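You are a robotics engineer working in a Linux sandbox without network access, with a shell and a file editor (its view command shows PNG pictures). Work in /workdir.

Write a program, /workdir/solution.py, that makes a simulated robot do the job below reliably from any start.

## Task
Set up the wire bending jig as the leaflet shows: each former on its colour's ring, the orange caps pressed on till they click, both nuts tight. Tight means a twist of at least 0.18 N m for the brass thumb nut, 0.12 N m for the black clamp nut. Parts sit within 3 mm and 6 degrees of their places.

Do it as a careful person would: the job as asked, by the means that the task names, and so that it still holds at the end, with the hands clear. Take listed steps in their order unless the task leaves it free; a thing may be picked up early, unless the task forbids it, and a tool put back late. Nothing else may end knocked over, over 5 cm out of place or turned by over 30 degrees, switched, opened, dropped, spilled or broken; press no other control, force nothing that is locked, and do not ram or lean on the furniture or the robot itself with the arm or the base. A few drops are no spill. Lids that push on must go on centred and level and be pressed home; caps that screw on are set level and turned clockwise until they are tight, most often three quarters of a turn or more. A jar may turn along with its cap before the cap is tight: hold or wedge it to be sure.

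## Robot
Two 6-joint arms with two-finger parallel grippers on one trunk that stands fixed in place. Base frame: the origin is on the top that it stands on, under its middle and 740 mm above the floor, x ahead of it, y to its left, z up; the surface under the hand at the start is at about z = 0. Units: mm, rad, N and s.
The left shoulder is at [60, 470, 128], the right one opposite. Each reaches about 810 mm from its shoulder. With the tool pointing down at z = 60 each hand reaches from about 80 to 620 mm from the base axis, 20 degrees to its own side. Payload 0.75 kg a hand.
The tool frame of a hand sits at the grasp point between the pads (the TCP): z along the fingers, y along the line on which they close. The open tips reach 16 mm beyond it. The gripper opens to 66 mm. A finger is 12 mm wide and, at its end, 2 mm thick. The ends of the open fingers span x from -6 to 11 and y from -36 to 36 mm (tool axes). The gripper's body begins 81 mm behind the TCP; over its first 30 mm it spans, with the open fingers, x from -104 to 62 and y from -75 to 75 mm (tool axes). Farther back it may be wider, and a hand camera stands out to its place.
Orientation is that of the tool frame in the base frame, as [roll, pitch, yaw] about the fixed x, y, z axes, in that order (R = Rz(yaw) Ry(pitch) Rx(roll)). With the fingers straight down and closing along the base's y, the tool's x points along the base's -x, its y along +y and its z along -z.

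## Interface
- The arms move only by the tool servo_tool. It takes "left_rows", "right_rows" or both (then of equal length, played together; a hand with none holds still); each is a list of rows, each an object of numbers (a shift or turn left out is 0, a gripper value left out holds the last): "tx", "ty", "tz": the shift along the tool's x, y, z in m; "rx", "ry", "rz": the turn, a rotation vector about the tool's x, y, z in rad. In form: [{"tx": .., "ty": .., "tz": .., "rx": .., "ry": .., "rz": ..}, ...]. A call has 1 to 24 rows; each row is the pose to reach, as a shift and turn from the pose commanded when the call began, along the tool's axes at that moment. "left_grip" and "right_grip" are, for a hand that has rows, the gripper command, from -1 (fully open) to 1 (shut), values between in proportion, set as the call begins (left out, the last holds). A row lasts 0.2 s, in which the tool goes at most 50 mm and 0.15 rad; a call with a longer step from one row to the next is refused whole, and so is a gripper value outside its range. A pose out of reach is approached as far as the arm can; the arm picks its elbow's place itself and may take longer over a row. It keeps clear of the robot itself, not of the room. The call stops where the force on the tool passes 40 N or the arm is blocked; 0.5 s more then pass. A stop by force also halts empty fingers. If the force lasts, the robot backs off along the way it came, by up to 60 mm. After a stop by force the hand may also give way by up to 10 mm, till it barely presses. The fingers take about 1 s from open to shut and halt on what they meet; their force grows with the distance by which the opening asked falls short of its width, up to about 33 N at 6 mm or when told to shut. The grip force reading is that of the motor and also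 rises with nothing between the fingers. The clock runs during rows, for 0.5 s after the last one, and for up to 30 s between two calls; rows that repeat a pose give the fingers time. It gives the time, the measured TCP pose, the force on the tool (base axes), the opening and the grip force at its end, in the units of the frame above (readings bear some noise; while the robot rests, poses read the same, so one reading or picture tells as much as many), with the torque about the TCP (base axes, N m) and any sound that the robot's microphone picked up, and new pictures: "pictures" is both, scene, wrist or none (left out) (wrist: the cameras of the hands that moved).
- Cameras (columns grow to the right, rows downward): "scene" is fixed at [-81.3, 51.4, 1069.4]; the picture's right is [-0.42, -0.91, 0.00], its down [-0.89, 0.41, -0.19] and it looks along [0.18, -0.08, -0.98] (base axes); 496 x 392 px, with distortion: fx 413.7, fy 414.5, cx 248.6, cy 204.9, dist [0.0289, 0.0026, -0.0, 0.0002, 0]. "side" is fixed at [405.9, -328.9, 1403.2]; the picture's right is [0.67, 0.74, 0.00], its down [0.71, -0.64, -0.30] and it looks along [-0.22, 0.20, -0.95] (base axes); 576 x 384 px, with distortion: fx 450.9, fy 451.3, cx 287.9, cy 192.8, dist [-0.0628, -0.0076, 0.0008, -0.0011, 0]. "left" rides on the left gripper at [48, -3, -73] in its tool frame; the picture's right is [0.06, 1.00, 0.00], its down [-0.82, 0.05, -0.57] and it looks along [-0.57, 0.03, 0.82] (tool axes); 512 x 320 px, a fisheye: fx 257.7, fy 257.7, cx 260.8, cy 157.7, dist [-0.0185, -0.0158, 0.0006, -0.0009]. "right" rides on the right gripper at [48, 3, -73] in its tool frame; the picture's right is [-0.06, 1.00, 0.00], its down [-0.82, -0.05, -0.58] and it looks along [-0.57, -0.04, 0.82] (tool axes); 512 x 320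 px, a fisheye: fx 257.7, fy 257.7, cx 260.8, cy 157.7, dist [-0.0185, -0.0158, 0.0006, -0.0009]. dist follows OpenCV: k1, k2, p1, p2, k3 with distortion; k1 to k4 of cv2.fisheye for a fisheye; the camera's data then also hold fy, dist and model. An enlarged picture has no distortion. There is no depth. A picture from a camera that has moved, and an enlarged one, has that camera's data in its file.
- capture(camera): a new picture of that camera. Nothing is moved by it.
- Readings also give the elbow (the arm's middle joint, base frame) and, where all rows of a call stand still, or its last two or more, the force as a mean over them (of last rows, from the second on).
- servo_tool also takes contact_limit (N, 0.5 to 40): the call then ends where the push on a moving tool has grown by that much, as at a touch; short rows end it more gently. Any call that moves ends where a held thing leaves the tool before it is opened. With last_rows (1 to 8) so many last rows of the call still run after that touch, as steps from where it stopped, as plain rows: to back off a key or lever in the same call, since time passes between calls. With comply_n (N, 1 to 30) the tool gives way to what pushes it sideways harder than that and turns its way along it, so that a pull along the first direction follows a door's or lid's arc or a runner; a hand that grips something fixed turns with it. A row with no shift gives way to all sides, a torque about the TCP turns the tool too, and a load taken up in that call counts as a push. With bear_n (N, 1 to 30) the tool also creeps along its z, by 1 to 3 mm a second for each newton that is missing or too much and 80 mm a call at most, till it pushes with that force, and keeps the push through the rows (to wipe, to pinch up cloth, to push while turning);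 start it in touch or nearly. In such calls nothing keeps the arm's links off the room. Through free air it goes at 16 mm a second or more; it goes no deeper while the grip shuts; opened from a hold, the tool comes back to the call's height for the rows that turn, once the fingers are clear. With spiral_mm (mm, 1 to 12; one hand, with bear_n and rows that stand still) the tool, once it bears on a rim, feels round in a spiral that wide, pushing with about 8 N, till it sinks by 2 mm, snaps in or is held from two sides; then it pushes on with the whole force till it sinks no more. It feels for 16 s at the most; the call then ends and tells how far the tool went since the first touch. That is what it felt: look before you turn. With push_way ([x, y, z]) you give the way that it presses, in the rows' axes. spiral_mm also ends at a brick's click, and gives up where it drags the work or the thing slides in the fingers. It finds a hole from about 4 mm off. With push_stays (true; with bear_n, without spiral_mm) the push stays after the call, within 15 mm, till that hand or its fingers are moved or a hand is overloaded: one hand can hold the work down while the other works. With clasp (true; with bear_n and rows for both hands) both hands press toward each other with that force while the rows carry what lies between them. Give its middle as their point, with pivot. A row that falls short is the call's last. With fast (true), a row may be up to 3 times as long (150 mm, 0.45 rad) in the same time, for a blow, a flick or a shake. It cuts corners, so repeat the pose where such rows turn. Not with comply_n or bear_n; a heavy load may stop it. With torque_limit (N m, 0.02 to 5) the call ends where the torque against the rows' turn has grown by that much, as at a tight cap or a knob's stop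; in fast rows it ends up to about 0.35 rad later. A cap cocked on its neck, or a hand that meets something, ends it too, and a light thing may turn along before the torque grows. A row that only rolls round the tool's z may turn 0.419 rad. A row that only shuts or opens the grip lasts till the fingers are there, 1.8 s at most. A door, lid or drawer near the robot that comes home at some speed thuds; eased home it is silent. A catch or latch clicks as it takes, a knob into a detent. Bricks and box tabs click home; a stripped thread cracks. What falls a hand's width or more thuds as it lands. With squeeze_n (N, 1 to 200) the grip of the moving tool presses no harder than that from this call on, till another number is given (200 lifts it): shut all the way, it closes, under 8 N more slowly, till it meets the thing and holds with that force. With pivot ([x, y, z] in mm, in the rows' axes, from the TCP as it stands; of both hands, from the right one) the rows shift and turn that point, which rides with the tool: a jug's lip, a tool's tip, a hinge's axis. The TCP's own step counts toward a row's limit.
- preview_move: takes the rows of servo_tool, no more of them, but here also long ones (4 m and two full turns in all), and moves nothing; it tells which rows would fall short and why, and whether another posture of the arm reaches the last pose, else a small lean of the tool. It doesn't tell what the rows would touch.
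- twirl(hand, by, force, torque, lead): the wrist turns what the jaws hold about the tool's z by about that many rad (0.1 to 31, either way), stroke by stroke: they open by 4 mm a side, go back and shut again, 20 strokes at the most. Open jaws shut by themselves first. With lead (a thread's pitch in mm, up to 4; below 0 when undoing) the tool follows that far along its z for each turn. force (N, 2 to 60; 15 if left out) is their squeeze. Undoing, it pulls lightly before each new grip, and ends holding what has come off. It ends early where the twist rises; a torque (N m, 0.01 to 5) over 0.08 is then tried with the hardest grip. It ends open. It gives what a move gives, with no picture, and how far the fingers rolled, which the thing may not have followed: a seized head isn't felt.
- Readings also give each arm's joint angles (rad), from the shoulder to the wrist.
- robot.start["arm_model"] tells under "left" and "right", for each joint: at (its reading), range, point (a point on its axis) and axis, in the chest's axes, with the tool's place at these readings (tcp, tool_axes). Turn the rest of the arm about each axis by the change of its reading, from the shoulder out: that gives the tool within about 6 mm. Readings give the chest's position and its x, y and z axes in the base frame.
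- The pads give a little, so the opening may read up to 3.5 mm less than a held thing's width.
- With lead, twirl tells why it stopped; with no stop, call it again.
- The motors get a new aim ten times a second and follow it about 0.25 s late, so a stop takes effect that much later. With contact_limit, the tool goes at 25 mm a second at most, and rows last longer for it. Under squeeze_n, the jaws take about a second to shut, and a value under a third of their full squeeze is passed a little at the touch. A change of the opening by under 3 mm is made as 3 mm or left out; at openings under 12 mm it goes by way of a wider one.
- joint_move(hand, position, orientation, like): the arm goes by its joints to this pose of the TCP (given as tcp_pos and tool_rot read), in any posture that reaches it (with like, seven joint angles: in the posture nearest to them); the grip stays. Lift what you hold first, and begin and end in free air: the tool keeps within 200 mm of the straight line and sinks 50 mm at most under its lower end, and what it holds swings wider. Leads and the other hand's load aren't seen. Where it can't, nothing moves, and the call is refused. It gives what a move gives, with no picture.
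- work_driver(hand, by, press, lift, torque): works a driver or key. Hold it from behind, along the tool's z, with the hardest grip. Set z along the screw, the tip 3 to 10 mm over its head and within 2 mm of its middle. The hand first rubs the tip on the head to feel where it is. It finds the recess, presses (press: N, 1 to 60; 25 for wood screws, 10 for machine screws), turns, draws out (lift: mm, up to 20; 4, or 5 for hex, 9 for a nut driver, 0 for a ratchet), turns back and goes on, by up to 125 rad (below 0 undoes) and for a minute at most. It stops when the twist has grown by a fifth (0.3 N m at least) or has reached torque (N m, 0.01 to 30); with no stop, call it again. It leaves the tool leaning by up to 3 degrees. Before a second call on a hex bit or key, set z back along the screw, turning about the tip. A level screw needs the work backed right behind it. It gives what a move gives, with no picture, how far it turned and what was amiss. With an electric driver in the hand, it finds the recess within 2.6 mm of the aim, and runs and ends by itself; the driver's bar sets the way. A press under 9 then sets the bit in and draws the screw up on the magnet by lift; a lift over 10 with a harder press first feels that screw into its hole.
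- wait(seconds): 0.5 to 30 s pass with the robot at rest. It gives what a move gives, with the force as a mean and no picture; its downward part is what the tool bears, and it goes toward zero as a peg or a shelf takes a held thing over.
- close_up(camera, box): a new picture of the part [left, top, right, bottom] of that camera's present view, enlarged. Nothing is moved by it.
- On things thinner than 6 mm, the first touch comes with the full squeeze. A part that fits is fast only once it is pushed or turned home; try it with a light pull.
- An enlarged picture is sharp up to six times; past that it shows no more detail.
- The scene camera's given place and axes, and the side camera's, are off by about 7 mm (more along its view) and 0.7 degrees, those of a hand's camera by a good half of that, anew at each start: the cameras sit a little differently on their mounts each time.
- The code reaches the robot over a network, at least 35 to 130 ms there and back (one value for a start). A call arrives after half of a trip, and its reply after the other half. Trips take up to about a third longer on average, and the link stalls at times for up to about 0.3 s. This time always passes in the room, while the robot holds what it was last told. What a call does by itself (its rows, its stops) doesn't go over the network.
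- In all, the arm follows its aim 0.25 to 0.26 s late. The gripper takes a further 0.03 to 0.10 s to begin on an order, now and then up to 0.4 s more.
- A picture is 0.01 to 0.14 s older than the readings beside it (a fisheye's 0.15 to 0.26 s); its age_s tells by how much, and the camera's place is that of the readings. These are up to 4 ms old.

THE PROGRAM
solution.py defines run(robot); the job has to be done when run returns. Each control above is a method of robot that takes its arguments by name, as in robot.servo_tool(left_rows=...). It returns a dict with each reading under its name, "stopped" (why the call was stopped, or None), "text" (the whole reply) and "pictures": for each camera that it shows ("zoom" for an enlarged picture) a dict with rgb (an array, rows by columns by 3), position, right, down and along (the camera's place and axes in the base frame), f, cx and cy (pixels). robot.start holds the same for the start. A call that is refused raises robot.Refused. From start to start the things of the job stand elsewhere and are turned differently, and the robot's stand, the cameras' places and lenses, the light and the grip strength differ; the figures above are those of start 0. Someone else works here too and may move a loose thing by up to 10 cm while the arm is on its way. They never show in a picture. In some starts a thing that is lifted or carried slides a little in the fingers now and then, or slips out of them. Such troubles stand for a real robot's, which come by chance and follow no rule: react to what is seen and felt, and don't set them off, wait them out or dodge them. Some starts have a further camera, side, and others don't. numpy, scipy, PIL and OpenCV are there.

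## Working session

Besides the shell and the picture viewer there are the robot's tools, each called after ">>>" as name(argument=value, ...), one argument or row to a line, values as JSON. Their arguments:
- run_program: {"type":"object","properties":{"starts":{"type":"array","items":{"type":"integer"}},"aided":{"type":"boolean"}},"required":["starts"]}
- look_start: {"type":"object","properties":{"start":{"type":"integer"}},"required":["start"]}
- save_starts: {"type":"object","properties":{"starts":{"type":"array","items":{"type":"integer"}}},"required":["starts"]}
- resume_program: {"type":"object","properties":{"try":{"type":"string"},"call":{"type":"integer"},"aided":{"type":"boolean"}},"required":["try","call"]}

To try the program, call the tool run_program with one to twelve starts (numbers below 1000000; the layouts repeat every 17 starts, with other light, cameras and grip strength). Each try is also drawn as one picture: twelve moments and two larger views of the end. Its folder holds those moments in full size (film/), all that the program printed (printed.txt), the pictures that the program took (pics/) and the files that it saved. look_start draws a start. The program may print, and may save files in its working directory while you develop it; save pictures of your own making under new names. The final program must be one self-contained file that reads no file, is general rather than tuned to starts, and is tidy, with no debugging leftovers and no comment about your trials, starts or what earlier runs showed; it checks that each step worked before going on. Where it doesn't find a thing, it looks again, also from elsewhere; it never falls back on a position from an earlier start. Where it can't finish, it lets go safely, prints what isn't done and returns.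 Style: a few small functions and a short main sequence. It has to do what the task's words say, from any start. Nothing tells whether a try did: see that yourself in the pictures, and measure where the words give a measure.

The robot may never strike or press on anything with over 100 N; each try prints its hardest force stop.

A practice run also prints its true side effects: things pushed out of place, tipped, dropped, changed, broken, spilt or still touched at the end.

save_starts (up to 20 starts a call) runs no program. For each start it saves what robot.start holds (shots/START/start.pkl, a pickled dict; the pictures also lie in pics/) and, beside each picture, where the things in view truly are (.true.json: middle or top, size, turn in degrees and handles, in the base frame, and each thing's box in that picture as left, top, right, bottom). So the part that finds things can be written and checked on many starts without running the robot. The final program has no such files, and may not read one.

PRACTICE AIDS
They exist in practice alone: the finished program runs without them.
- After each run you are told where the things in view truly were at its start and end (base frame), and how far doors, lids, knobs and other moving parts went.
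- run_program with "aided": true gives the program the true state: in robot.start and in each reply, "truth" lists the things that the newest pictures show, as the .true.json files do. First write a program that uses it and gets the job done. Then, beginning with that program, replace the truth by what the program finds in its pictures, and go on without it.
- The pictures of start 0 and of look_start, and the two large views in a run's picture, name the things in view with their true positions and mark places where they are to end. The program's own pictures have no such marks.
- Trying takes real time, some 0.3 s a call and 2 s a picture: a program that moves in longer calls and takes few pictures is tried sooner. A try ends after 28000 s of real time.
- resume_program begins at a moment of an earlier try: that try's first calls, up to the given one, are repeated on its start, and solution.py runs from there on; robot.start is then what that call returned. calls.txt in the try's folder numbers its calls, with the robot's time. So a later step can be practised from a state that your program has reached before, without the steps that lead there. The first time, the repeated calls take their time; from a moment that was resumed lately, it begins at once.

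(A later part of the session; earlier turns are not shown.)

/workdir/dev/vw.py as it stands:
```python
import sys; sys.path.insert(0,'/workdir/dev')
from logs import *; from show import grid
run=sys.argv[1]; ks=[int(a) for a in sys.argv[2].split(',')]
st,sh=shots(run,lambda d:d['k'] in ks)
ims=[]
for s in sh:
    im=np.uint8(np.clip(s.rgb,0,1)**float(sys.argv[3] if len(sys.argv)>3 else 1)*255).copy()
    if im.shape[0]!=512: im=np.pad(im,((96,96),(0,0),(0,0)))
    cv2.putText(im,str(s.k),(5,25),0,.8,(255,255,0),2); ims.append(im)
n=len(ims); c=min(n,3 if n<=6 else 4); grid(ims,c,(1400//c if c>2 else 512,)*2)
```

```bash
cd /workdir && sed -n '/===== black/,/===== gold/p;/===== brass/,$p' runs/012_start0/dev.txt | grep -v survey | cut -c1-300
```

```text
[46 65s #22] ===== black clamp nut
[68 96s #33] locate slotted wire guide [   6.99 -369.27   16.53] 0.16
[68 96s #33] part black clamp nut [   6.3  -368.25   17.06] 0 0.48 TRUE
[70 99s #33]   >> preview_move None ['every row is in reach']
[70 99s #33] grasp 0 right strain 0.51 lean 0.31 slant 0.0 own 36.36
[72 102s #34] pregrasp 0.45 [-0.07 -0.12 -0.04]
[74 105s #34] gripped 23.5 24.2 [-0.2  -1.48 -0.38  0.23 -0.1  -0.16]
[76 107s #35] hold 0.27 [-0.19 -0.06  0.17] slid 0.29 [-1.17 -0.11  1.47] -2.35
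[76 107s #35] goal [ -56.  -148.    29.1] [0. 0. 1.] lean 0.01 strain 0.34
[78 111s #36] hold 0.16 [-0.14 -0.03  0.31] slid 0.17 [-0.73 -0.04  1.22] -0.81
[79 111s #37] plate 0.27 [ 0.25  0.24  0.03 -0.02 -0.06  0.03]
[85 121s #37] hover [-0.04 -0.03 -0.31] 5
[86 123s #37]   sink [ 0.14  0.05 12.09] [-0.5, -1.4, -1.1] 23.5
[87 124s #37]   sink [0.49 0.05 6.6 ] [-0.1, -1.2, -0.1] 23.5
[88 126s #37]   sink [0.77 0.21 5.3 ] [0.5, -3.0, 11.2] 23.5
[91 202s #38]   >> twirl None ['fingers rolled: 4.573', 'strokes: 4']
[91 202s #38] twirled [ 1.59  3.38 -8.49] 66.1 [1.2  0.32 1.9  0.08 0.9  3.06] [-0.09, 0.04, -0.08]
[92 202s #39] nut at [ 0.22 -0.38 -6.49] 0.09
[93 268s #39]   >> twirl the twist at the wrist rose to the torque asked for ['fingers rolled: 0.681', 'strokes: 2', 'stopped: the twist at the wrist rose to the torque asked for']
[93 268s #39] twirled [  0.29   0.94 -10.76] 65.8 [1.19 0.33 1.9  0.1  0.9  1.7 ] [-0.06, 0.07, 0.01]
[94 268s #40] nut at [ 0.39 -0.03 -5.19] 0.12
[97 272s #41] after 0.42 [1.21 0.29 3.96]
[97 272s #41] part black clamp nut [ -56.  -148.    29.1] 0 0.48 TRUE
[97 272s #41] ===== gold wire spool
[179 397s #64] ===== brass thumb nut
[183 404s #66] part brass thumb nut [146.21 254.67   7.58] 1 0.45 TRUE [146. 254.   8.] 0
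[185 406s #66]   >> preview_move None ['every row is in reach']
[185 406s #66] grasp 0 left strain 0.38 lean 0.53 slant 0.0 own 183.34
[187 410s #67] pregrasp 0.4 [-0.52 -0.95 -0.08]
[189 413s #67] gripped 28.3 29.2 [ 0.93  0.19 -0.08 -0.13 -0.01 -0.15]
[191 415s #68] hold 0.19 [-0.54  0.03 -0.35] slid 0.2 [-0.37  0.04 -0.37] 2.12
[191 415s #68] goal [ 28.  130.   63.1] [0. 0. 1.] lean 0.0 strain 0.25
[194 422s #69] hold 0.12 [-0.05 -0.    0.35] slid 0.15 [-0.02 -0.01  0.63] 2.4
[195 422s #70] plate 0.53 [ 0.24 -0.16 -0.25 -0.17 -0.06  0.02]
[201 432s #70] hover [ 0.02  0.27 -0.4 ] 5
[202 434s #70]   sink [ 0.03  0.2  12.13] [-0.4, -0.2, -0.3] 28.3
[203 435s #70]   sink [-0.17  0.28  7.74] [-1.8, 2.8, -2.0] 28.3
[204 437s #70]   sink [-0.17  0.28  7.74] [-3.3, 3.3, 6.2] 28.3
[207 508s #71]   >> twirl None ['fingers rolled: 3.543', 'strokes: 5']
[207 508s #71] twirled [  2.9   -1.46 -11.71] 65.8 [-1.11  0.46  1.59  0.16  1.09  3.06] [-0.1, 0.04, -0.04]
[208 508s #72] nut at [ -0.08   0.11 -13.13] 0.06
[209 588s #72]   >> twirl None ['fingers rolled: 0.035', 'strokes: 3']
[209 588s #72] twirled [  2.81  -2.59 -27.82] 66.1 [-1.12  0.5   1.59  0.17  1.07  3.06] [-0.16, -0.02, 0.14]
[210 588s #73] nut at [ -0.05  -0.25 -30.8 ] 0.04
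[211 656s #73]   >> twirl None ['fingers rolled: 0.14', 'strokes: 3']
[211 656s #73] twirled [  8.97  -2.11 -42.46] 65.5 [-1.11  0.53  1.59  0.2   1.04  3.05] [-0.08, 0.19, 0.04]
[212 656s #74] nut at [  0.02  -0.06 -43.22] 0.01
[213 682s #74]   >> twirl the force on the tool changed by as much as was asked; the commanded pose is now the measured one ['stopped: the force on the tool changed by as much as was asked; the commanded pose is now the measured one', 'fingers rolled: 0.0', 'strokes: 0']
[213 682s #74] twirled [ -2.08 -10.36 -19.46] 66.1 [-1.16  0.51  1.54  0.22  1.14  3.05] [-0.13, -0.13, 0.03]
[214 682s #75] nut at [  0.54   0.29 -16.82] 0.06
[215 692s #75]   >> twirl the jaws are shut, and hold nothing ['fingers rolled: 0.0', 'strokes: 0', 'stopped: the jaws are shut, and hold nothing']
[215 692s #75] twirled [ -0.83 -10.   -17.49] 39.5 [-1.15  0.51  1.53  0.22  1.15  3.06] [-0.04, 0.01, 0.05]
[216 692s #76] nut at [  0.35   0.14 -17.49] 0.07
[217 694s #76]   >> twirl the jaws are shut, and hold nothing ['fingers rolled: 0.0', 'strokes: 0', 'stopped: the jaws are shut, and hold nothing']
[217 694s #76] twirled [ -0.5  -10.49 -17.39] 39.2 [-1.15  0.51  1.53  0.22  1.14  3.06] [0.01, 0.12, 0.02]
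[218 694s #77] nut at [ -0.16  -0.02 -17.22] 0.08
[219 696s #77]   >> twirl the jaws are shut, and hold nothing ['fingers rolled: 0.0', 'strokes: 0', 'stopped: the jaws are shut, and hold nothing']
[219 696s #77] twirled [ -0.13 -11.28 -17.54] 38.6 [-1.15  0.51  1.53  0.22  1.14  3.06] [-0.01, 0.13, 0.01]
[220 696s #78] nut at [ -0.37  -0.24 -17.21] 0.08
[221 698s #78]   >> twirl the jaws are shut, and hold nothing ['fingers rolled: 0.0', 'strokes: 0', 'stopped: the jaws are shut, and hold nothing']
[221 698s #78] twirled [  0.11 -11.54 -17.36] 38.4 [-1.15  0.51  1.53  0.21  1.14  3.06] [-0.29, 0.24, -0.11]
[222 698s #79] nut at [  0.04   0.04 -17.22] 0.09
[225 702s #80] after 0.43 [-0.91  0.33  6.97]
[225 702s #80] part brass thumb nut [ 28.  130.   63.1] 0 0.45 TRUE [ 28. 130.  70.] 0
```

```bash
cd /workdir && for n in 3 6; do sed -n '/===== black/,/===== gold/p;/===== brass/,$p' runs/012_start$n/dev.txt | grep -E "sink|twirl|after|=====" | grep -v "hold nothing" | sed "s/, 'stopped.*//" | cut -c1-150 | head -34; done; python3 dev/vw.py 012_start0 38,39,40,41,71,72,73,80 0.7
```

```text
[46 66s #22] ===== black clamp nut
[88 128s #37]   sink [ 0.36  0.18 11.37] [2.3, 2.5, -1.2] 23.4
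[89 129s #37]   sink [ 0.84  0.73 10.16] [-2.7, -4.1, 11.3] 23.4
[92 171s #38]   >> twirl the grip shut on nothing ['fingers rolled: 2.443', 'strokes: 2'
[92 171s #38] twirled [ 0.42  8.69 11.23] 14.4 [ 0.94  0.13  2.05  0.    0.98 -0.43] [-0.06, 0.01, -0.04]
[94 192s #39]   >> twirl the grip shut on nothing ['fingers rolled: 3.142', 'strokes: 2'
[94 192s #39] twirled [-0.77 10.09  6.67] 0.0 [ 0.95  0.15  2.05  0.    0.97 -0.44] [-0.12, 0.01, 0.05]
[96 194s #40] twirled [-0.87  9.9   6.47] 0.0 [ 0.95  0.15  2.06  0.    0.97 -0.43] [-0.08, 0.04, 0.0]
[98 196s #41] twirled [-0.97  9.8   6.27] 0.0 [ 0.95  0.15  2.06  0.    0.97 -0.43] [-0.08, 0.0, 0.0]
[100 199s #42] twirled [-1.07  9.7   6.17] 0.0 [ 0.95  0.15  2.06 -0.    0.97 -0.43] [-0.08, 0.02, 0.02]
[102 201s #43] twirled [-0.97  9.5   6.16] 0.0 [ 0.95  0.15  2.06 -0.    0.97 -0.43] [-0.06, 0.01, 0.03]
[104 203s #44] twirled [-1.07  9.4   6.06] 0.0 [ 0.95  0.15  2.06 -0.    0.97 -0.43] [-0.05, 0.03, 0.04]
[106 206s #45] twirled [-1.17  9.31  5.97] 0.0 [ 0.95  0.15  2.06  0.    0.97 -0.44] [-0.07, 0.03, 0.0]
[110 209s #47] after 0.04 [0.23 0.62 1.43]
[110 209s #47] ===== gold wire spool
[221 376s #90] ===== brass thumb nut
[248 421s #96]   sink [ 0.37  0.24 12.  ] [0.6, 1.2, -0.6] 28.8
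[249 423s #96]   sink [-0.07  0.33  7.35] [2.0, -4.7, 4.1] 28.8
[250 425s #96]   sink [-0.    0.37  7.26] [0.3, 0.3, 6.0] 28.8
[253 493s #97]   >> twirl None ['fingers rolled: 3.892', 'strokes: 5']
[253 493s #97] twirled [  0.73  -3.04 -17.45] 65.6 [-1.08  0.83  0.99  0.07  1.34  3.06] [0.04, 0.1, 0.1]
[255 546s #98]   >> twirl the arm has no room for the strokes ['fingers rolled: 0.052', 'strokes: 3'
[255 546s #98] twirled [  1.07  -2.74 -33.56] 51.8 [-1.09  0.87  0.99  0.07  1.32  3.06] [-0.26, 0.05, 0.12]
[257 605s #99]   >> twirl None ['fingers rolled: 0.052', 'strokes: 3']
[257 605s #99] twirled [  6.17  -0.04 -42.5 ] 65.3 [-1.08  0.89  0.97  0.1   1.34  3.06] [-0.13, 0.14, 0.15]
[259 630s #100]   >> twirl the arm has no room for the strokes ['fingers rolled: 0.052', 'strokes: 3'
[259 630s #100] twirled [ -0.43  -1.93 -40.21] 51.8 [-1.1   0.9   0.95  0.11  1.37  3.06] [0.07, 0.0, 0.08]
[261 678s #101]   >> twirl the force on the tool changed by as much as was asked; the commanded pose is now the measured one ['stopped: the force on t
[261 678s #101] twirled [ -5.77  -5.28 -16.66] 65.6 [-1.11  0.88  0.9   0.11  1.44  3.05] [-0.13, -0.04, -0.02]
[263 732s #102]   >> twirl the arm has no room for the strokes ['fingers rolled: 0.052', 'strokes: 3'
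[263 732s #102] twirled [ -0.96  -0.06 -32.96] 51.2 [-1.1   0.91  0.91  0.12  1.43  3.06] [0.06, 0.19, 0.18]
[265 791s #103]   >> twirl None ['fingers rolled: 0.052', 'strokes: 3']
[265 791s #103] twirled [  0.     1.78 -38.85] 65.6 [-1.11  0.93  0.9   0.15  1.45  3.06] [0.0, 0.08, 0.03]
[267 853s #104]   >> twirl None ['fingers rolled: 0.052', 'strokes: 3']
[46 64s #22] ===== black clamp nut
[87 122s #37]   sink [-0.11  0.14 13.19] [-0.5, 0.3, -0.3] 24.0
[88 123s #37]   sink [0.79 0.6  8.36] [3.2, 4.0, -0.3] 24.0
[89 125s #37]   sink [0.86 0.88 5.25] [2.4, 3.9, 4.9] 24.0
[90 127s #37]   sink [0.76 0.78 5.25] [-1.6, -3.1, 6.1] 24.0
[93 169s #38]   >> twirl the twist at the wrist rose to the torque asked for ['fingers rolled: 0.227', 'strokes: 2'
[93 169s #38] twirled [ 5.18 -1.71 -9.85] 66.0 [ 0.97  0.49  1.66 -0.02  1.04  1.27] [-0.11, 0.01, -0.1]
[95 246s #39]   >> twirl the arm has no room for the strokes ['fingers rolled: 1.012', 'strokes: 4'
[95 246s #39] twirled [  3.8    3.72 -10.34] 21.6 [0.96 0.51 1.64 0.04 1.06 3.05] [-0.18, 0.02, -0.04]
[97 320s #40]   >> twirl None ['fingers rolled: 0.052', 'strokes: 3']
[97 320s #40] twirled [ 6.52  7.41 -8.79] 65.6 [0.95 0.52 1.61 0.05 1.08 3.06] [-0.09, 0.0, 0.1]
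[99 412s #41]   >> twirl None ['fingers rolled: 0.035', 'strokes: 3']
[99 412s #41] twirled [ 8.35  7.63 -8.14] 66.0 [0.95 0.54 1.58 0.06 1.12 3.06] [0.0, 0.06, 0.06]
[101 502s #42]   >> twirl None ['fingers rolled: 0.035', 'strokes: 3']
[101 502s #42] twirled [ 4.69 12.41 -7.74] 65.3 [0.95 0.55 1.57 0.08 1.13 3.06] [0.08, -0.15, -0.03]
[103 585s #43]   >> twirl the grip shut on nothing ['fingers rolled: 0.035', 'strokes: 3'
[103 585s #43] twirled [13.3  19.59 -9.09] 0.0 [0.94 0.58 1.52 0.1  1.15 3.05] [-0.02, 0.07, -0.04]
[105 587s #44] twirled [13.19 19.3  -9.29] 0.0 [0.94 0.58 1.52 0.1  1.15 3.05] [-0.05, 0.08, -0.05]
[107 589s #45] twirled [13.09 19.1  -9.48] 0.0 [0.94 0.58 1.52 0.1  1.15 3.05] [-0.02, 0.04, -0.05]
[111 592s #47] after 0.31 [ 0.39 -1.21  3.81]
[111 592s #47] ===== gold wire spool
[210 746s #73] ===== brass thumb nut
[238 787s #79]   sink [ 0.48 -0.47 12.68] [2.4, -1.5, 2.2] 28.4
[239 789s #79]   sink [0.39 0.08 8.86] [-2.4, 2.2, -1.4] 28.4
[240 791s #79]   sink [0.39 0.29 7.56] [-0.8, 1.7, 3.4] 28.4
[243 862s #80]   >> twirl the grip shut on nothing ['fingers rolled: 2.129', 'strokes: 4'
[243 862s #80] twirled [ -2.21  -5.76 -15.63] 39.8 [-0.89  0.63  1.33  0.05  1.17  3.04] [0.07, 0.07, 0.18]
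[245 864s #81] twirled [ -2.11  -5.96 -15.63] 39.6 [-0.89  0.63  1.33  0.05  1.17  3.04] [-0.05, 0.13, 0.08]
[247 866s #82] twirled [ -1.9   -6.16 -15.63] 39.6 [-0.89  0.63  1.33  0.05  1.17  3.04] [-0.05, 0.16, 0.1]
[249 869s #83] twirled [ -1.7   -6.25 -15.74] 39.6 [-0.89  0.63  1.33  0.05  1.17  3.04] [-0.11, 0.13, 0.07]
[251 871s #84] twirled [ -1.59  -6.45 -15.64] 39.6 [-0.89  0.63  1.33  0.05  1.17  3.04] [-0.06, 0.13, 0.12]
[253 873s #85] twirled [ -1.39  -6.64 -15.64] 39.4 [-0.89  0.63  1.33  0.05  1.17  3.04] [-0.07, 0.15, 0.14]
[255 875s #86] twirled [ -1.29  -6.74 -15.54] 39.4 [-0.89  0.63  1.33  0.05  1.16  3.05] [0.07, 0.15, 0.11]
[257 877s #87] twirled [ -1.19  -6.84 -15.43] 39.2 [-0.89  0.63  1.33  0.05  1.16  3.05] [-0.22, -0.13, 0.16]
```

View /workdir/dev/v.png

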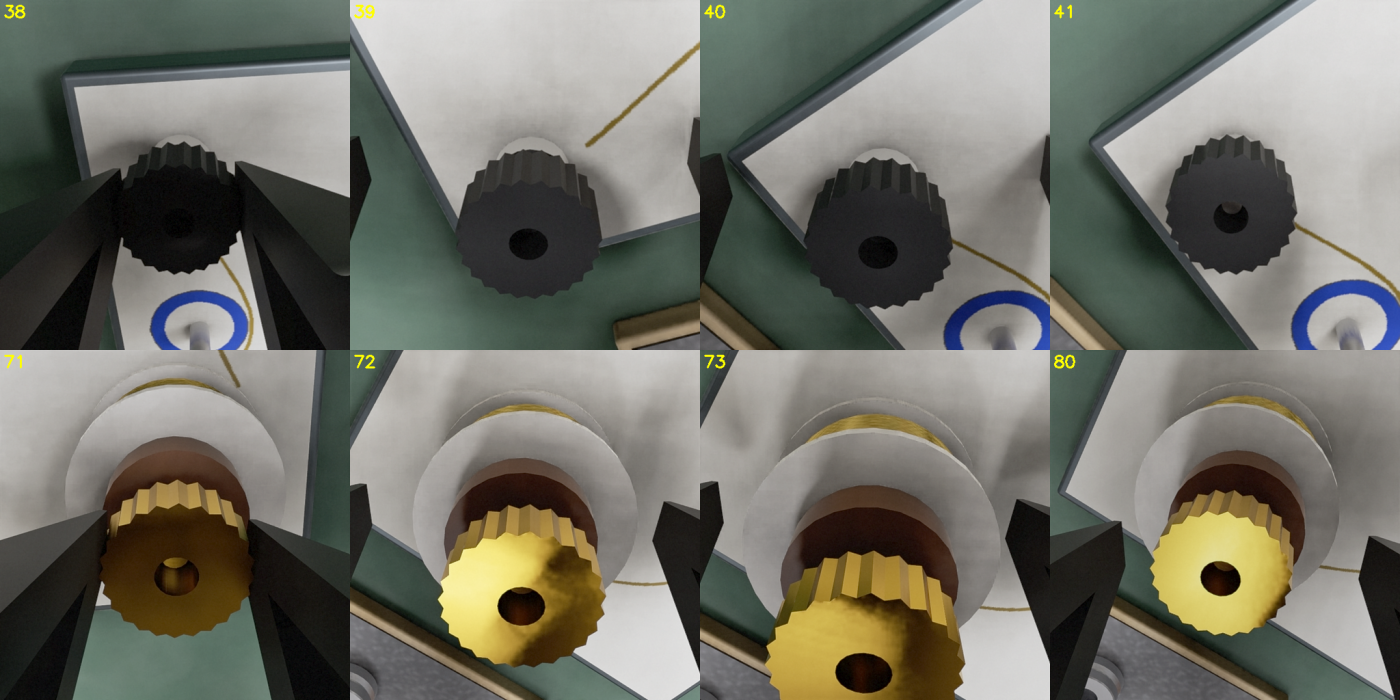

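```bash
cd /workdir; cat build.sh; wc -l src/*.py; cat src/a_base.py src/b_sight.py
```

```text
#!/bin/bash
# ./build.sh            -> final program;  ./build.sh dev [extra.py] -> with logging hook
cd /workdir
if [ "$1" = dev ]; then (echo 'import os; os.environ["OPENBLAS_NUM_THREADS"]="1"'; cat src/*.py $2 dev/hook.py; cat dev/hook2.py 2>/dev/null) > solution.py; else cat src/*.py > solution.py; fi
cat src/*.py > dev/lib.py; python3 -c "import ast;ast.parse(open('solution.py').read())"
  113 src/a_base.py
  224 src/b_sight.py
  225 src/c_parts.py
  186 src/d_arm.py
  207 src/e_plan.py
   76 src/f_start.py
  108 src/g_find.py
  182 src/h_job.py
 1321 total
"""Sets up the wire bending jig in the leaflet's order.

Lengths are in mm and angles in rad. Poses are 4 x 4 matrices in the bench frame, whose origin lies
on the table under the middle of the jig plate. Each arm learns where its hand and camera truly are
from its views of the plate; parts are found by fitting their shapes to the hand cameras' pictures.
"""
import re
from dataclasses import dataclass, field
from functools import cached_property, lru_cache
from itertools import product

import cv2
import numpy as np
from numpy.linalg import inv, norm
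from scipy import ndimage
from scipy.interpolate import CubicSpline
from scipy.spatial.transform import Rotation

# ---------------------------------------------------------------- geometry

X, Y, Z = np.eye(3)


class Setback(Exception):
    """A step did not work and has to be tried anew."""


def unit(v):
    return v / np.maximum(norm(v, axis=-1, keepdims=True), 1e-9)


def dot(a, b):
    return (a * b).sum(-1)


def angle(a, b):
    return np.arccos(np.clip(dot(unit(a), unit(b)), -1, 1))


def heading(a):
    return np.stack([np.cos(a), np.sin(a), np.zeros_like(a)], -1)


def frame(origin=(0, 0, 0), axes=np.eye(3)):
    origin = np.asarray(origin, float)
    pose = np.zeros(np.broadcast_shapes(origin.shape[:-1], axes.shape[:-2]) + (4, 4))
    pose[..., :3, :3], pose[..., :3, 3], pose[..., 3, 3] = axes, origin, 1
    return pose


def turn(vector):
    """The pose that turns by a rotation vector."""
    vector = np.array(vector, float)
    return frame(axes=Rotation.from_rotvec(vector.reshape(-1, 3)).as_matrix().reshape(vector.shape + (3,)))


def to_pose(step):
    """The pose for six numbers: a shift and a rotation vector."""
    return frame(step[..., :3]) @ turn(step[..., 3:])


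def to_step(pose):
    vector = Rotation.from_matrix(pose[..., :3, :3].reshape(-1, 3, 3)).as_rotvec()
    return np.concatenate([pose[..., :3, 3], vector.reshape(pose.shape[:-2] + (3,))], -1)


def rotate(pose, vectors):
    return vectors @ np.swapaxes(pose[..., :3, :3], -1, -2)


def apply(pose, points):
    return rotate(pose, points) + (pose[..., None, :3, 3] if pose.ndim > 2 else pose[:3, 3])


def spin(angles, axis=Z):
    return turn(np.multiply.outer(angles, axis))


def circle(count):
    return np.arange(count) * 2 * np.pi / count


def downward(place, yaw, pitch=0.0, roll=0.0):
    """A tool pose with the fingers down and the camera looking ahead along the yaw."""
    return frame(place) @ spin(yaw) @ spin(np.pi + pitch, Y) @ spin(roll, X)


def robust_step(slopes, misses, scales, prior, pull, weights=1.0):
    """Solves slopes @ step = misses despite outliers; the prior draws the step toward pull."""
    step = np.zeros((slopes.shape[-1], 1))
    for scale in scales:
        trust = weights / (1 + (((slopes @ step)[..., 0] - misses) / scale) ** 2) ** 2
        weighted = np.swapaxes(slopes * trust[..., None], -1, -2)
        information = weighted @ slopes
        step = np.linalg.solve(information + prior, weighted @ misses[..., None] + prior @ pull[..., None])
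    return step[..., 0], information


# ---------------------------------------------------------------- the jig and its parts

SHEET, MAT_HEIGHT = 15.0, 10.0
MAT_HALF = np.array([90.0, 100.0])
SHEET_HALF = np.array([75.3, 170.3])
RINGS = {"red": (36, -62, 23.2), "green": (46, -126, 15.7), "blue": (-2, -146, 12.7),
         "yellow": (-38, -82, 19.2), "purple": (-46, -28, 9.7)}
AXLES = [(24, 8), (-16, 33), (24, 58)]
SPINDLE, STUD, SOCKET = (28, 130), (-56, -148), (-40, 98)
PRINTED_WIRE = [[(6.5, 149.1), (-9.8, 141.2), (-25.4, 132.1), (-33.4, 123.2), (-38.7, 112.4)],
                [(-25.9, 82), (-16.4, 74.6), (-0.8, 66), (4.3, 62.6), (8, 57.8), (7.7, 52.2), (1.9, 40.9),
                 (0.1, 35.2), (0.8, 29.7), (6.3, 18.1), (8.3, 12.6), (7.5, 7.2), (2.8, 2.9), (-8.7, -2.5),
                 (-31, -10.3)]]


# ---------------------------------------------------------------- pictures

TIP = np.array([2.6, 0.0, 16.0])
FINGER_END = np.array([(8.66, 7.15, -16), (5, 1.43, 0), (5, -0.07, 0), (-5, -0.07, 0), (-10.38, 1.38, -16)])
FINGER_OUTLINE = np.array([(-28, 3.5, -66), (-5.5, -0.4, 0.5), (5.3, -0.4, 0.5), (5.3, 1.9, 0.5), (15, 16, -40),
                           (24, 15, -52), (25, 27, -53), (10, 45, -80), (-20, 5, -90)])


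def both_fingers(points, gap):
    """Points given from one fingertip, as they lie on each finger in the tool frame."""
    return [(points + TIP + gap / 2 * Y) * [1, side, 1] for side in (1, -1)]


def along_line(corners, fractions):
    return np.concatenate([a + np.outer(fractions, b - a) for a, b in zip(corners, corners[1:])])


def sample(image, pixels):
    """The image's values at an array of pixel places."""
    flat = np.float32(pixels).reshape(-1, 2)
    padded = np.resize(flat, (len(flat) // 512 + 1, 512, 2))
    values = cv2.remap(image, padded, None, cv2.INTER_LINEAR, borderMode=cv2.BORDER_REPLICATE)
    return values.reshape((-1,) + image.shape[2:])[:len(flat)].reshape(pixels.shape[:-1] + image.shape[2:])


class Shot:
    """A hand camera's picture, with the camera's pose."""

    def __init__(self, data, tool, mount, gap, white):
        self.data, self.pose, self.mount, self.gap = data, tool @ mount, mount, gap
        self.rgb = np.float32(data["rgb"] / (255 * white))
        self.fisheye = data.get("model") == "fisheye"
        self.middle = np.array([data["cx"], data["cy"]])

    @property
    def tool(self):
        return self.pose @ inv(self.mount)

    def pixels(self, points):
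        """Where points given in the camera's frame show."""
        if self.fisheye:
            off = norm(points[..., :2], axis=-1) + 1e-9
            bearing = np.minimum(np.arctan2(off, points[..., 2]), 1.5)
            scale = bearing * np.polyval([*self.data["dist"][::-1], 1], bearing ** 2) / off
        else:
            scale = 1 / np.maximum(points[..., 2], 1)
        return self.middle + self.data["f"] * scale[..., None] * points[..., :2]

    def project(self, points):
        return self.pixels(apply(inv(self.pose), points))

    @cached_property
    def clear(self):
        """1 where the view is blocked neither by the fingers nor by the picture's rim."""
        mask = np.zeros(self.rgb.shape[:2], np.float32)
        mask[3:-3, 3:-3] = 1
        if self.fisheye:
            mask *= cv2.circle(np.zeros_like(mask), tuple(map(int, self.middle)), 250, 1, -1)
        for outline in both_fingers(FINGER_OUTLINE, self.gap):
            points = along_line(np.vstack([outline, outline[:1]]), np.arange(8) / 8)
            cv2.fillPoly(mask, [np.int32(self.pixels(apply(inv(self.mount), points)))], 0)
        return cv2.erode(mask, np.ones((5, 5)))

    @cached_property
    def smooth(self):
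        return cv2.GaussianBlur(self.rgb, (0, 0), 0.6 if self.fisheye else 1.0)

    @cached_property
    def hsv(self):
        hue, saturation, value = cv2.split(cv2.cvtColor(self.smooth, cv2.COLOR_RGB2HSV))
        return (hue + 40) % 360 - 40, saturation * value / (value + 0.05), value

    def likeness(self, colour):
        """From 0 to 1, how well each pixel lies in these ranges of hue, saturation and value."""
        return np.prod([np.clip(0.5 + np.minimum(channel - low, high - channel) / blur, 0, 1)
                        for channel, (low, high), blur in zip(self.hsv, colour, (8, 0.1, 0.2))], 0)

    def shows(self, pixels):
        return sample(self.clear, pixels) > 0.9

    def covered(self, bodies):
        """1 where one of these clouds of points hides the view."""
        mask = np.zeros_like(self.clear)
        for points in bodies:
            cv2.fillConvexPoly(mask, cv2.convexHull(np.int32(self.project(points))), 1)
        return cv2.dilate(mask, np.ones((5, 5)))

    def across(self, pose, points, tangents):
        """For edge points of a body at a pose: pixels, edge normals and their response to a move of the body."""
        moved = inv(self.pose) @ pose @ to_pose(np.vstack([np.zeros(6), 1e-4 * np.eye(6)]))
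        pixels = self.pixels(apply(moved, points))
        normals = unit(self.pixels(apply(moved[0], points + 0.1 * tangents)) - pixels[0])[:, ::-1] * [1, -1]
        return pixels[0], normals, dot(pixels[1:] - pixels[0], normals).T / 1e-4


def profiles(image, pixels, normals, offsets):
    """The image's values across each edge point, averaged a little along the edge."""
    lines = pixels[:, None] + offsets[:, None] * normals[:, None]
    return sum(sample(image, lines + side * normals[:, None, ::-1] * [1, -1]) for side in (-1.2, 0, 1.2)) / 3


def peaks(response, offsets):
    """The offset and height of each row's peak; a peak at the row's end has no height."""
    rows, best = np.arange(len(response)), response.argmax(1)
    inner = np.clip(best, 1, len(offsets) - 2)
    before, at, after = (response[rows, inner + k] for k in (-1, 0, 1))
    shift = np.clip(0.5 * (before - after) / np.minimum(before - 2 * at + after, -1e-9), -1, 1)
    return offsets[inner] + shift * (offsets[1] - offsets[0]), at * (best == inner)


def brightening(image, pixels, normals, reach, lines=False):
    """The offset and strength of the steepest rise (for lines: the deepest dip) across each edge point."""
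    offsets = np.arange(-reach - 3, reach + 3.01, 0.5)
    values = profiles(image, pixels, normals, offsets)
    response = np.where(np.reshape(lines, (-1, 1)), 7.5 * ndimage.gaussian_filter1d(values, 2.5, order=2),
                        2 * ndimage.gaussian_filter1d(values, 1.5, order=1))
    return peaks(response[:, 6:-6], offsets[6:-6])


@lru_cache
def sheet_marks():
    """Points on the sheet's border (sort 0), rings (1) and printed wire (2), with their tangents."""
    marks = []
    for out in (X, -X, Y, -Y):
        side = np.cross(Z, out)
        reach, length = abs(out[:2]) @ SHEET_HALF, abs(side[:2]) @ SHEET_HALF
        marks += [(reach * out + s * side, side, 0) for s in np.arange(3 - length, length - 2, 3)]
    for x, y, radius in RINGS.values():
        for out, side in product(heading(np.arange(0, 2 * np.pi, 3 / radius)), (1, -1)):
            marks.append(([x, y, 0] + (radius + 2.1 * side) * out, side * np.cross(out, Z), 1))
    for wire in PRINTED_WIRE:
        run = np.r_[0, np.cumsum(norm(np.diff(wire, axis=0), axis=1))]
        curve = CubicSpline(run, np.c_[wire, 0 * run])
        marks += [(curve(s), unit(curve(s, 1)), 2) for s in np.arange(0, run[-1], 2)]
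    points, tangents, sorts = map(np.array, zip(*marks))
    return points + SHEET * Z, tangents, sorts


def track_plate(shot, reaches, doubt, cover=None):
    """Corrects the shot's pose by the plate's print. Returns the covariance of the tool's pose, or None."""
    points, tangents, sorts = sheet_marks()
    image = shot.rgb.min(2) / np.percentile(shot.rgb.min(2), 95)
    visible = shot.clear if cover is None else shot.clear * (1 - cover)
    tool = believed = shot.tool
    nearness = np.minimum(170 / norm(points - shot.pose[:3, 3], axis=1), 1) ** np.where(sorts == 0, 5, 1)
    points, tangents = apply(inv(tool), points), rotate(inv(tool), tangents)
    prior = np.diag(np.repeat([0.3, 60], 3) ** 2) / doubt ** 2
    for reach in reaches:
        pixels, normals, slopes = shot.across(tool, points, tangents)
        misses, strength = brightening(image, pixels, normals, reach, sorts == 2)
        seen = (sample(visible, pixels) > 0.9) & ((sorts == 0) | (reach < 10))
        used = seen & (strength > 0.025) & (sample(visible, pixels + misses[:, None] * normals) > 0.9)
        step, information = robust_step(slopes[used], misses[used], np.geomspace(reach, max(0.3, reach / 12), 7),
                                        prior, to_step(inv(tool) @ believed), nearness[used])
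        tool = tool @ to_pose(step)
    agreeing = (abs(slopes @ step - misses)[used] < 0.8).sum()
    if agreeing < max(70, 0.45 * seen.sum()):
        return None
    shot.pose = believed @ inv(tool) @ shot.pose
    return 0.5 ** 2 * inv(information + 1e-6 * np.eye(6))


def table_grid(low, high, pitch, height):
    xs, ys = (np.arange(a, b, pitch) for a, b in zip(low, high))
    return np.stack(np.broadcast_arrays(xs[:, None], ys, float(height)), -1)


def from_above(shots, images, grid):
    """The pictures laid onto a level grid and averaged, the steeper views counting for more."""
    total, weights = 0, 1e-9
    for shot, image in zip(shots, images):
        pixels = shot.project(grid)
        weight = shot.shows(pixels) * unit(shot.pose[:3, 3] - grid)[..., 2] ** 6
        total, weights = total + weight * sample(image, pixels), weights + weight
    return total / weights, weights > 0.02


def spot(view, grid, half, yaws):
    """The pose of the rectangle inside which a view from above is most positive, and round which most negative."""
    cells, yaws = table_grid((-220, -220), (221, 221), grid[1, 0, 0] - grid[0, 0, 0], 0), np.radians(yaws)
    outside = ((abs(rotate(turn(-yaw * Z), cells)[..., :2]) - half).max(-1) for yaw in yaws)
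    matches = np.array([cv2.filter2D(view, -1, np.interp(out, (-2, 2, 12, 16), (1, -1, -1, 0)),
                                     borderType=cv2.BORDER_CONSTANT) for out in outside])
    k, i, j = np.unravel_index(matches.argmax(), matches.shape)
    return frame(grid[i, j] * [1, 1, 0]) @ turn(yaws[k] * Z)


def spot_plate(shot):
    """The plate's rough pose in the base frame: where a bright sheet of its size lies on darker ground."""
    grid = table_grid((-120, -500), (680, 500), 4, SHEET)
    light = np.clip(shot.rgb.min(2) / np.percentile(shot.rgb.min(2), 95), 0.35, 0.75) - 0.55
    return spot(sample(light * shot.clear, shot.project(grid)), grid, SHEET_HALF, range(-30, 31, 3))


def sheet_colour(shot):
    """The tint that the white sheet has in this camera."""
    pixels = shot.project(table_grid(-SHEET_HALF + 5, SHEET_HALF - 4, 5, SHEET))
    colours = sample(np.float32(shot.data["rgb"]), pixels)[shot.shows(pixels)]
    colours = colours[colours.max(1) <= max(245, np.percentile(colours.max(1), 30))]
    return np.median(colours / (colours.mean(1, keepdims=True) + 1e-6), 0)


def fit_mount(shots):
    """The camera's pose in the tool frame, from the outline of the fingertips; None if it doesn't show."""
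    change = np.eye(4)
    prior = np.diag(np.repeat([0.05, 1500], 3) ** 2)
    for reach in (60, 50, 35, 20, 10, 5, 3, 3):
        found = []
        for shot in shots:
            image = np.log(shot.rgb.mean(2) + 0.15)
            for outline, side in zip(both_fingers(FINGER_END, shot.gap), (1, -1)):
                long_edges = np.repeat([True, False, True, True], 12)
                points = along_line(outline, np.linspace(0.12, 0.88, 12))[long_edges]
                tangents = side * np.repeat(unit(outline[:-1] - outline[1:]), 12, 0)[long_edges]
                pixels, normals, slopes = shot.across(shot.tool @ change, points, tangents)
                misses, strength = brightening(image, pixels, normals, reach)
                found.append(np.c_[slopes, misses][strength > 0.03])
        found = np.vstack(found)
        step, _ = robust_step(found[:, :6], found[:, 6], np.geomspace(reach, reach / 4, 6), prior, -to_step(change))
        change = change @ to_pose(step)
    agreeing = (abs(found[:, :6] @ step - found[:, 6]) < 1.5).sum()
    return inv(change) @ shots[0].mount if agreeing > 40 * len(shots) else None
```

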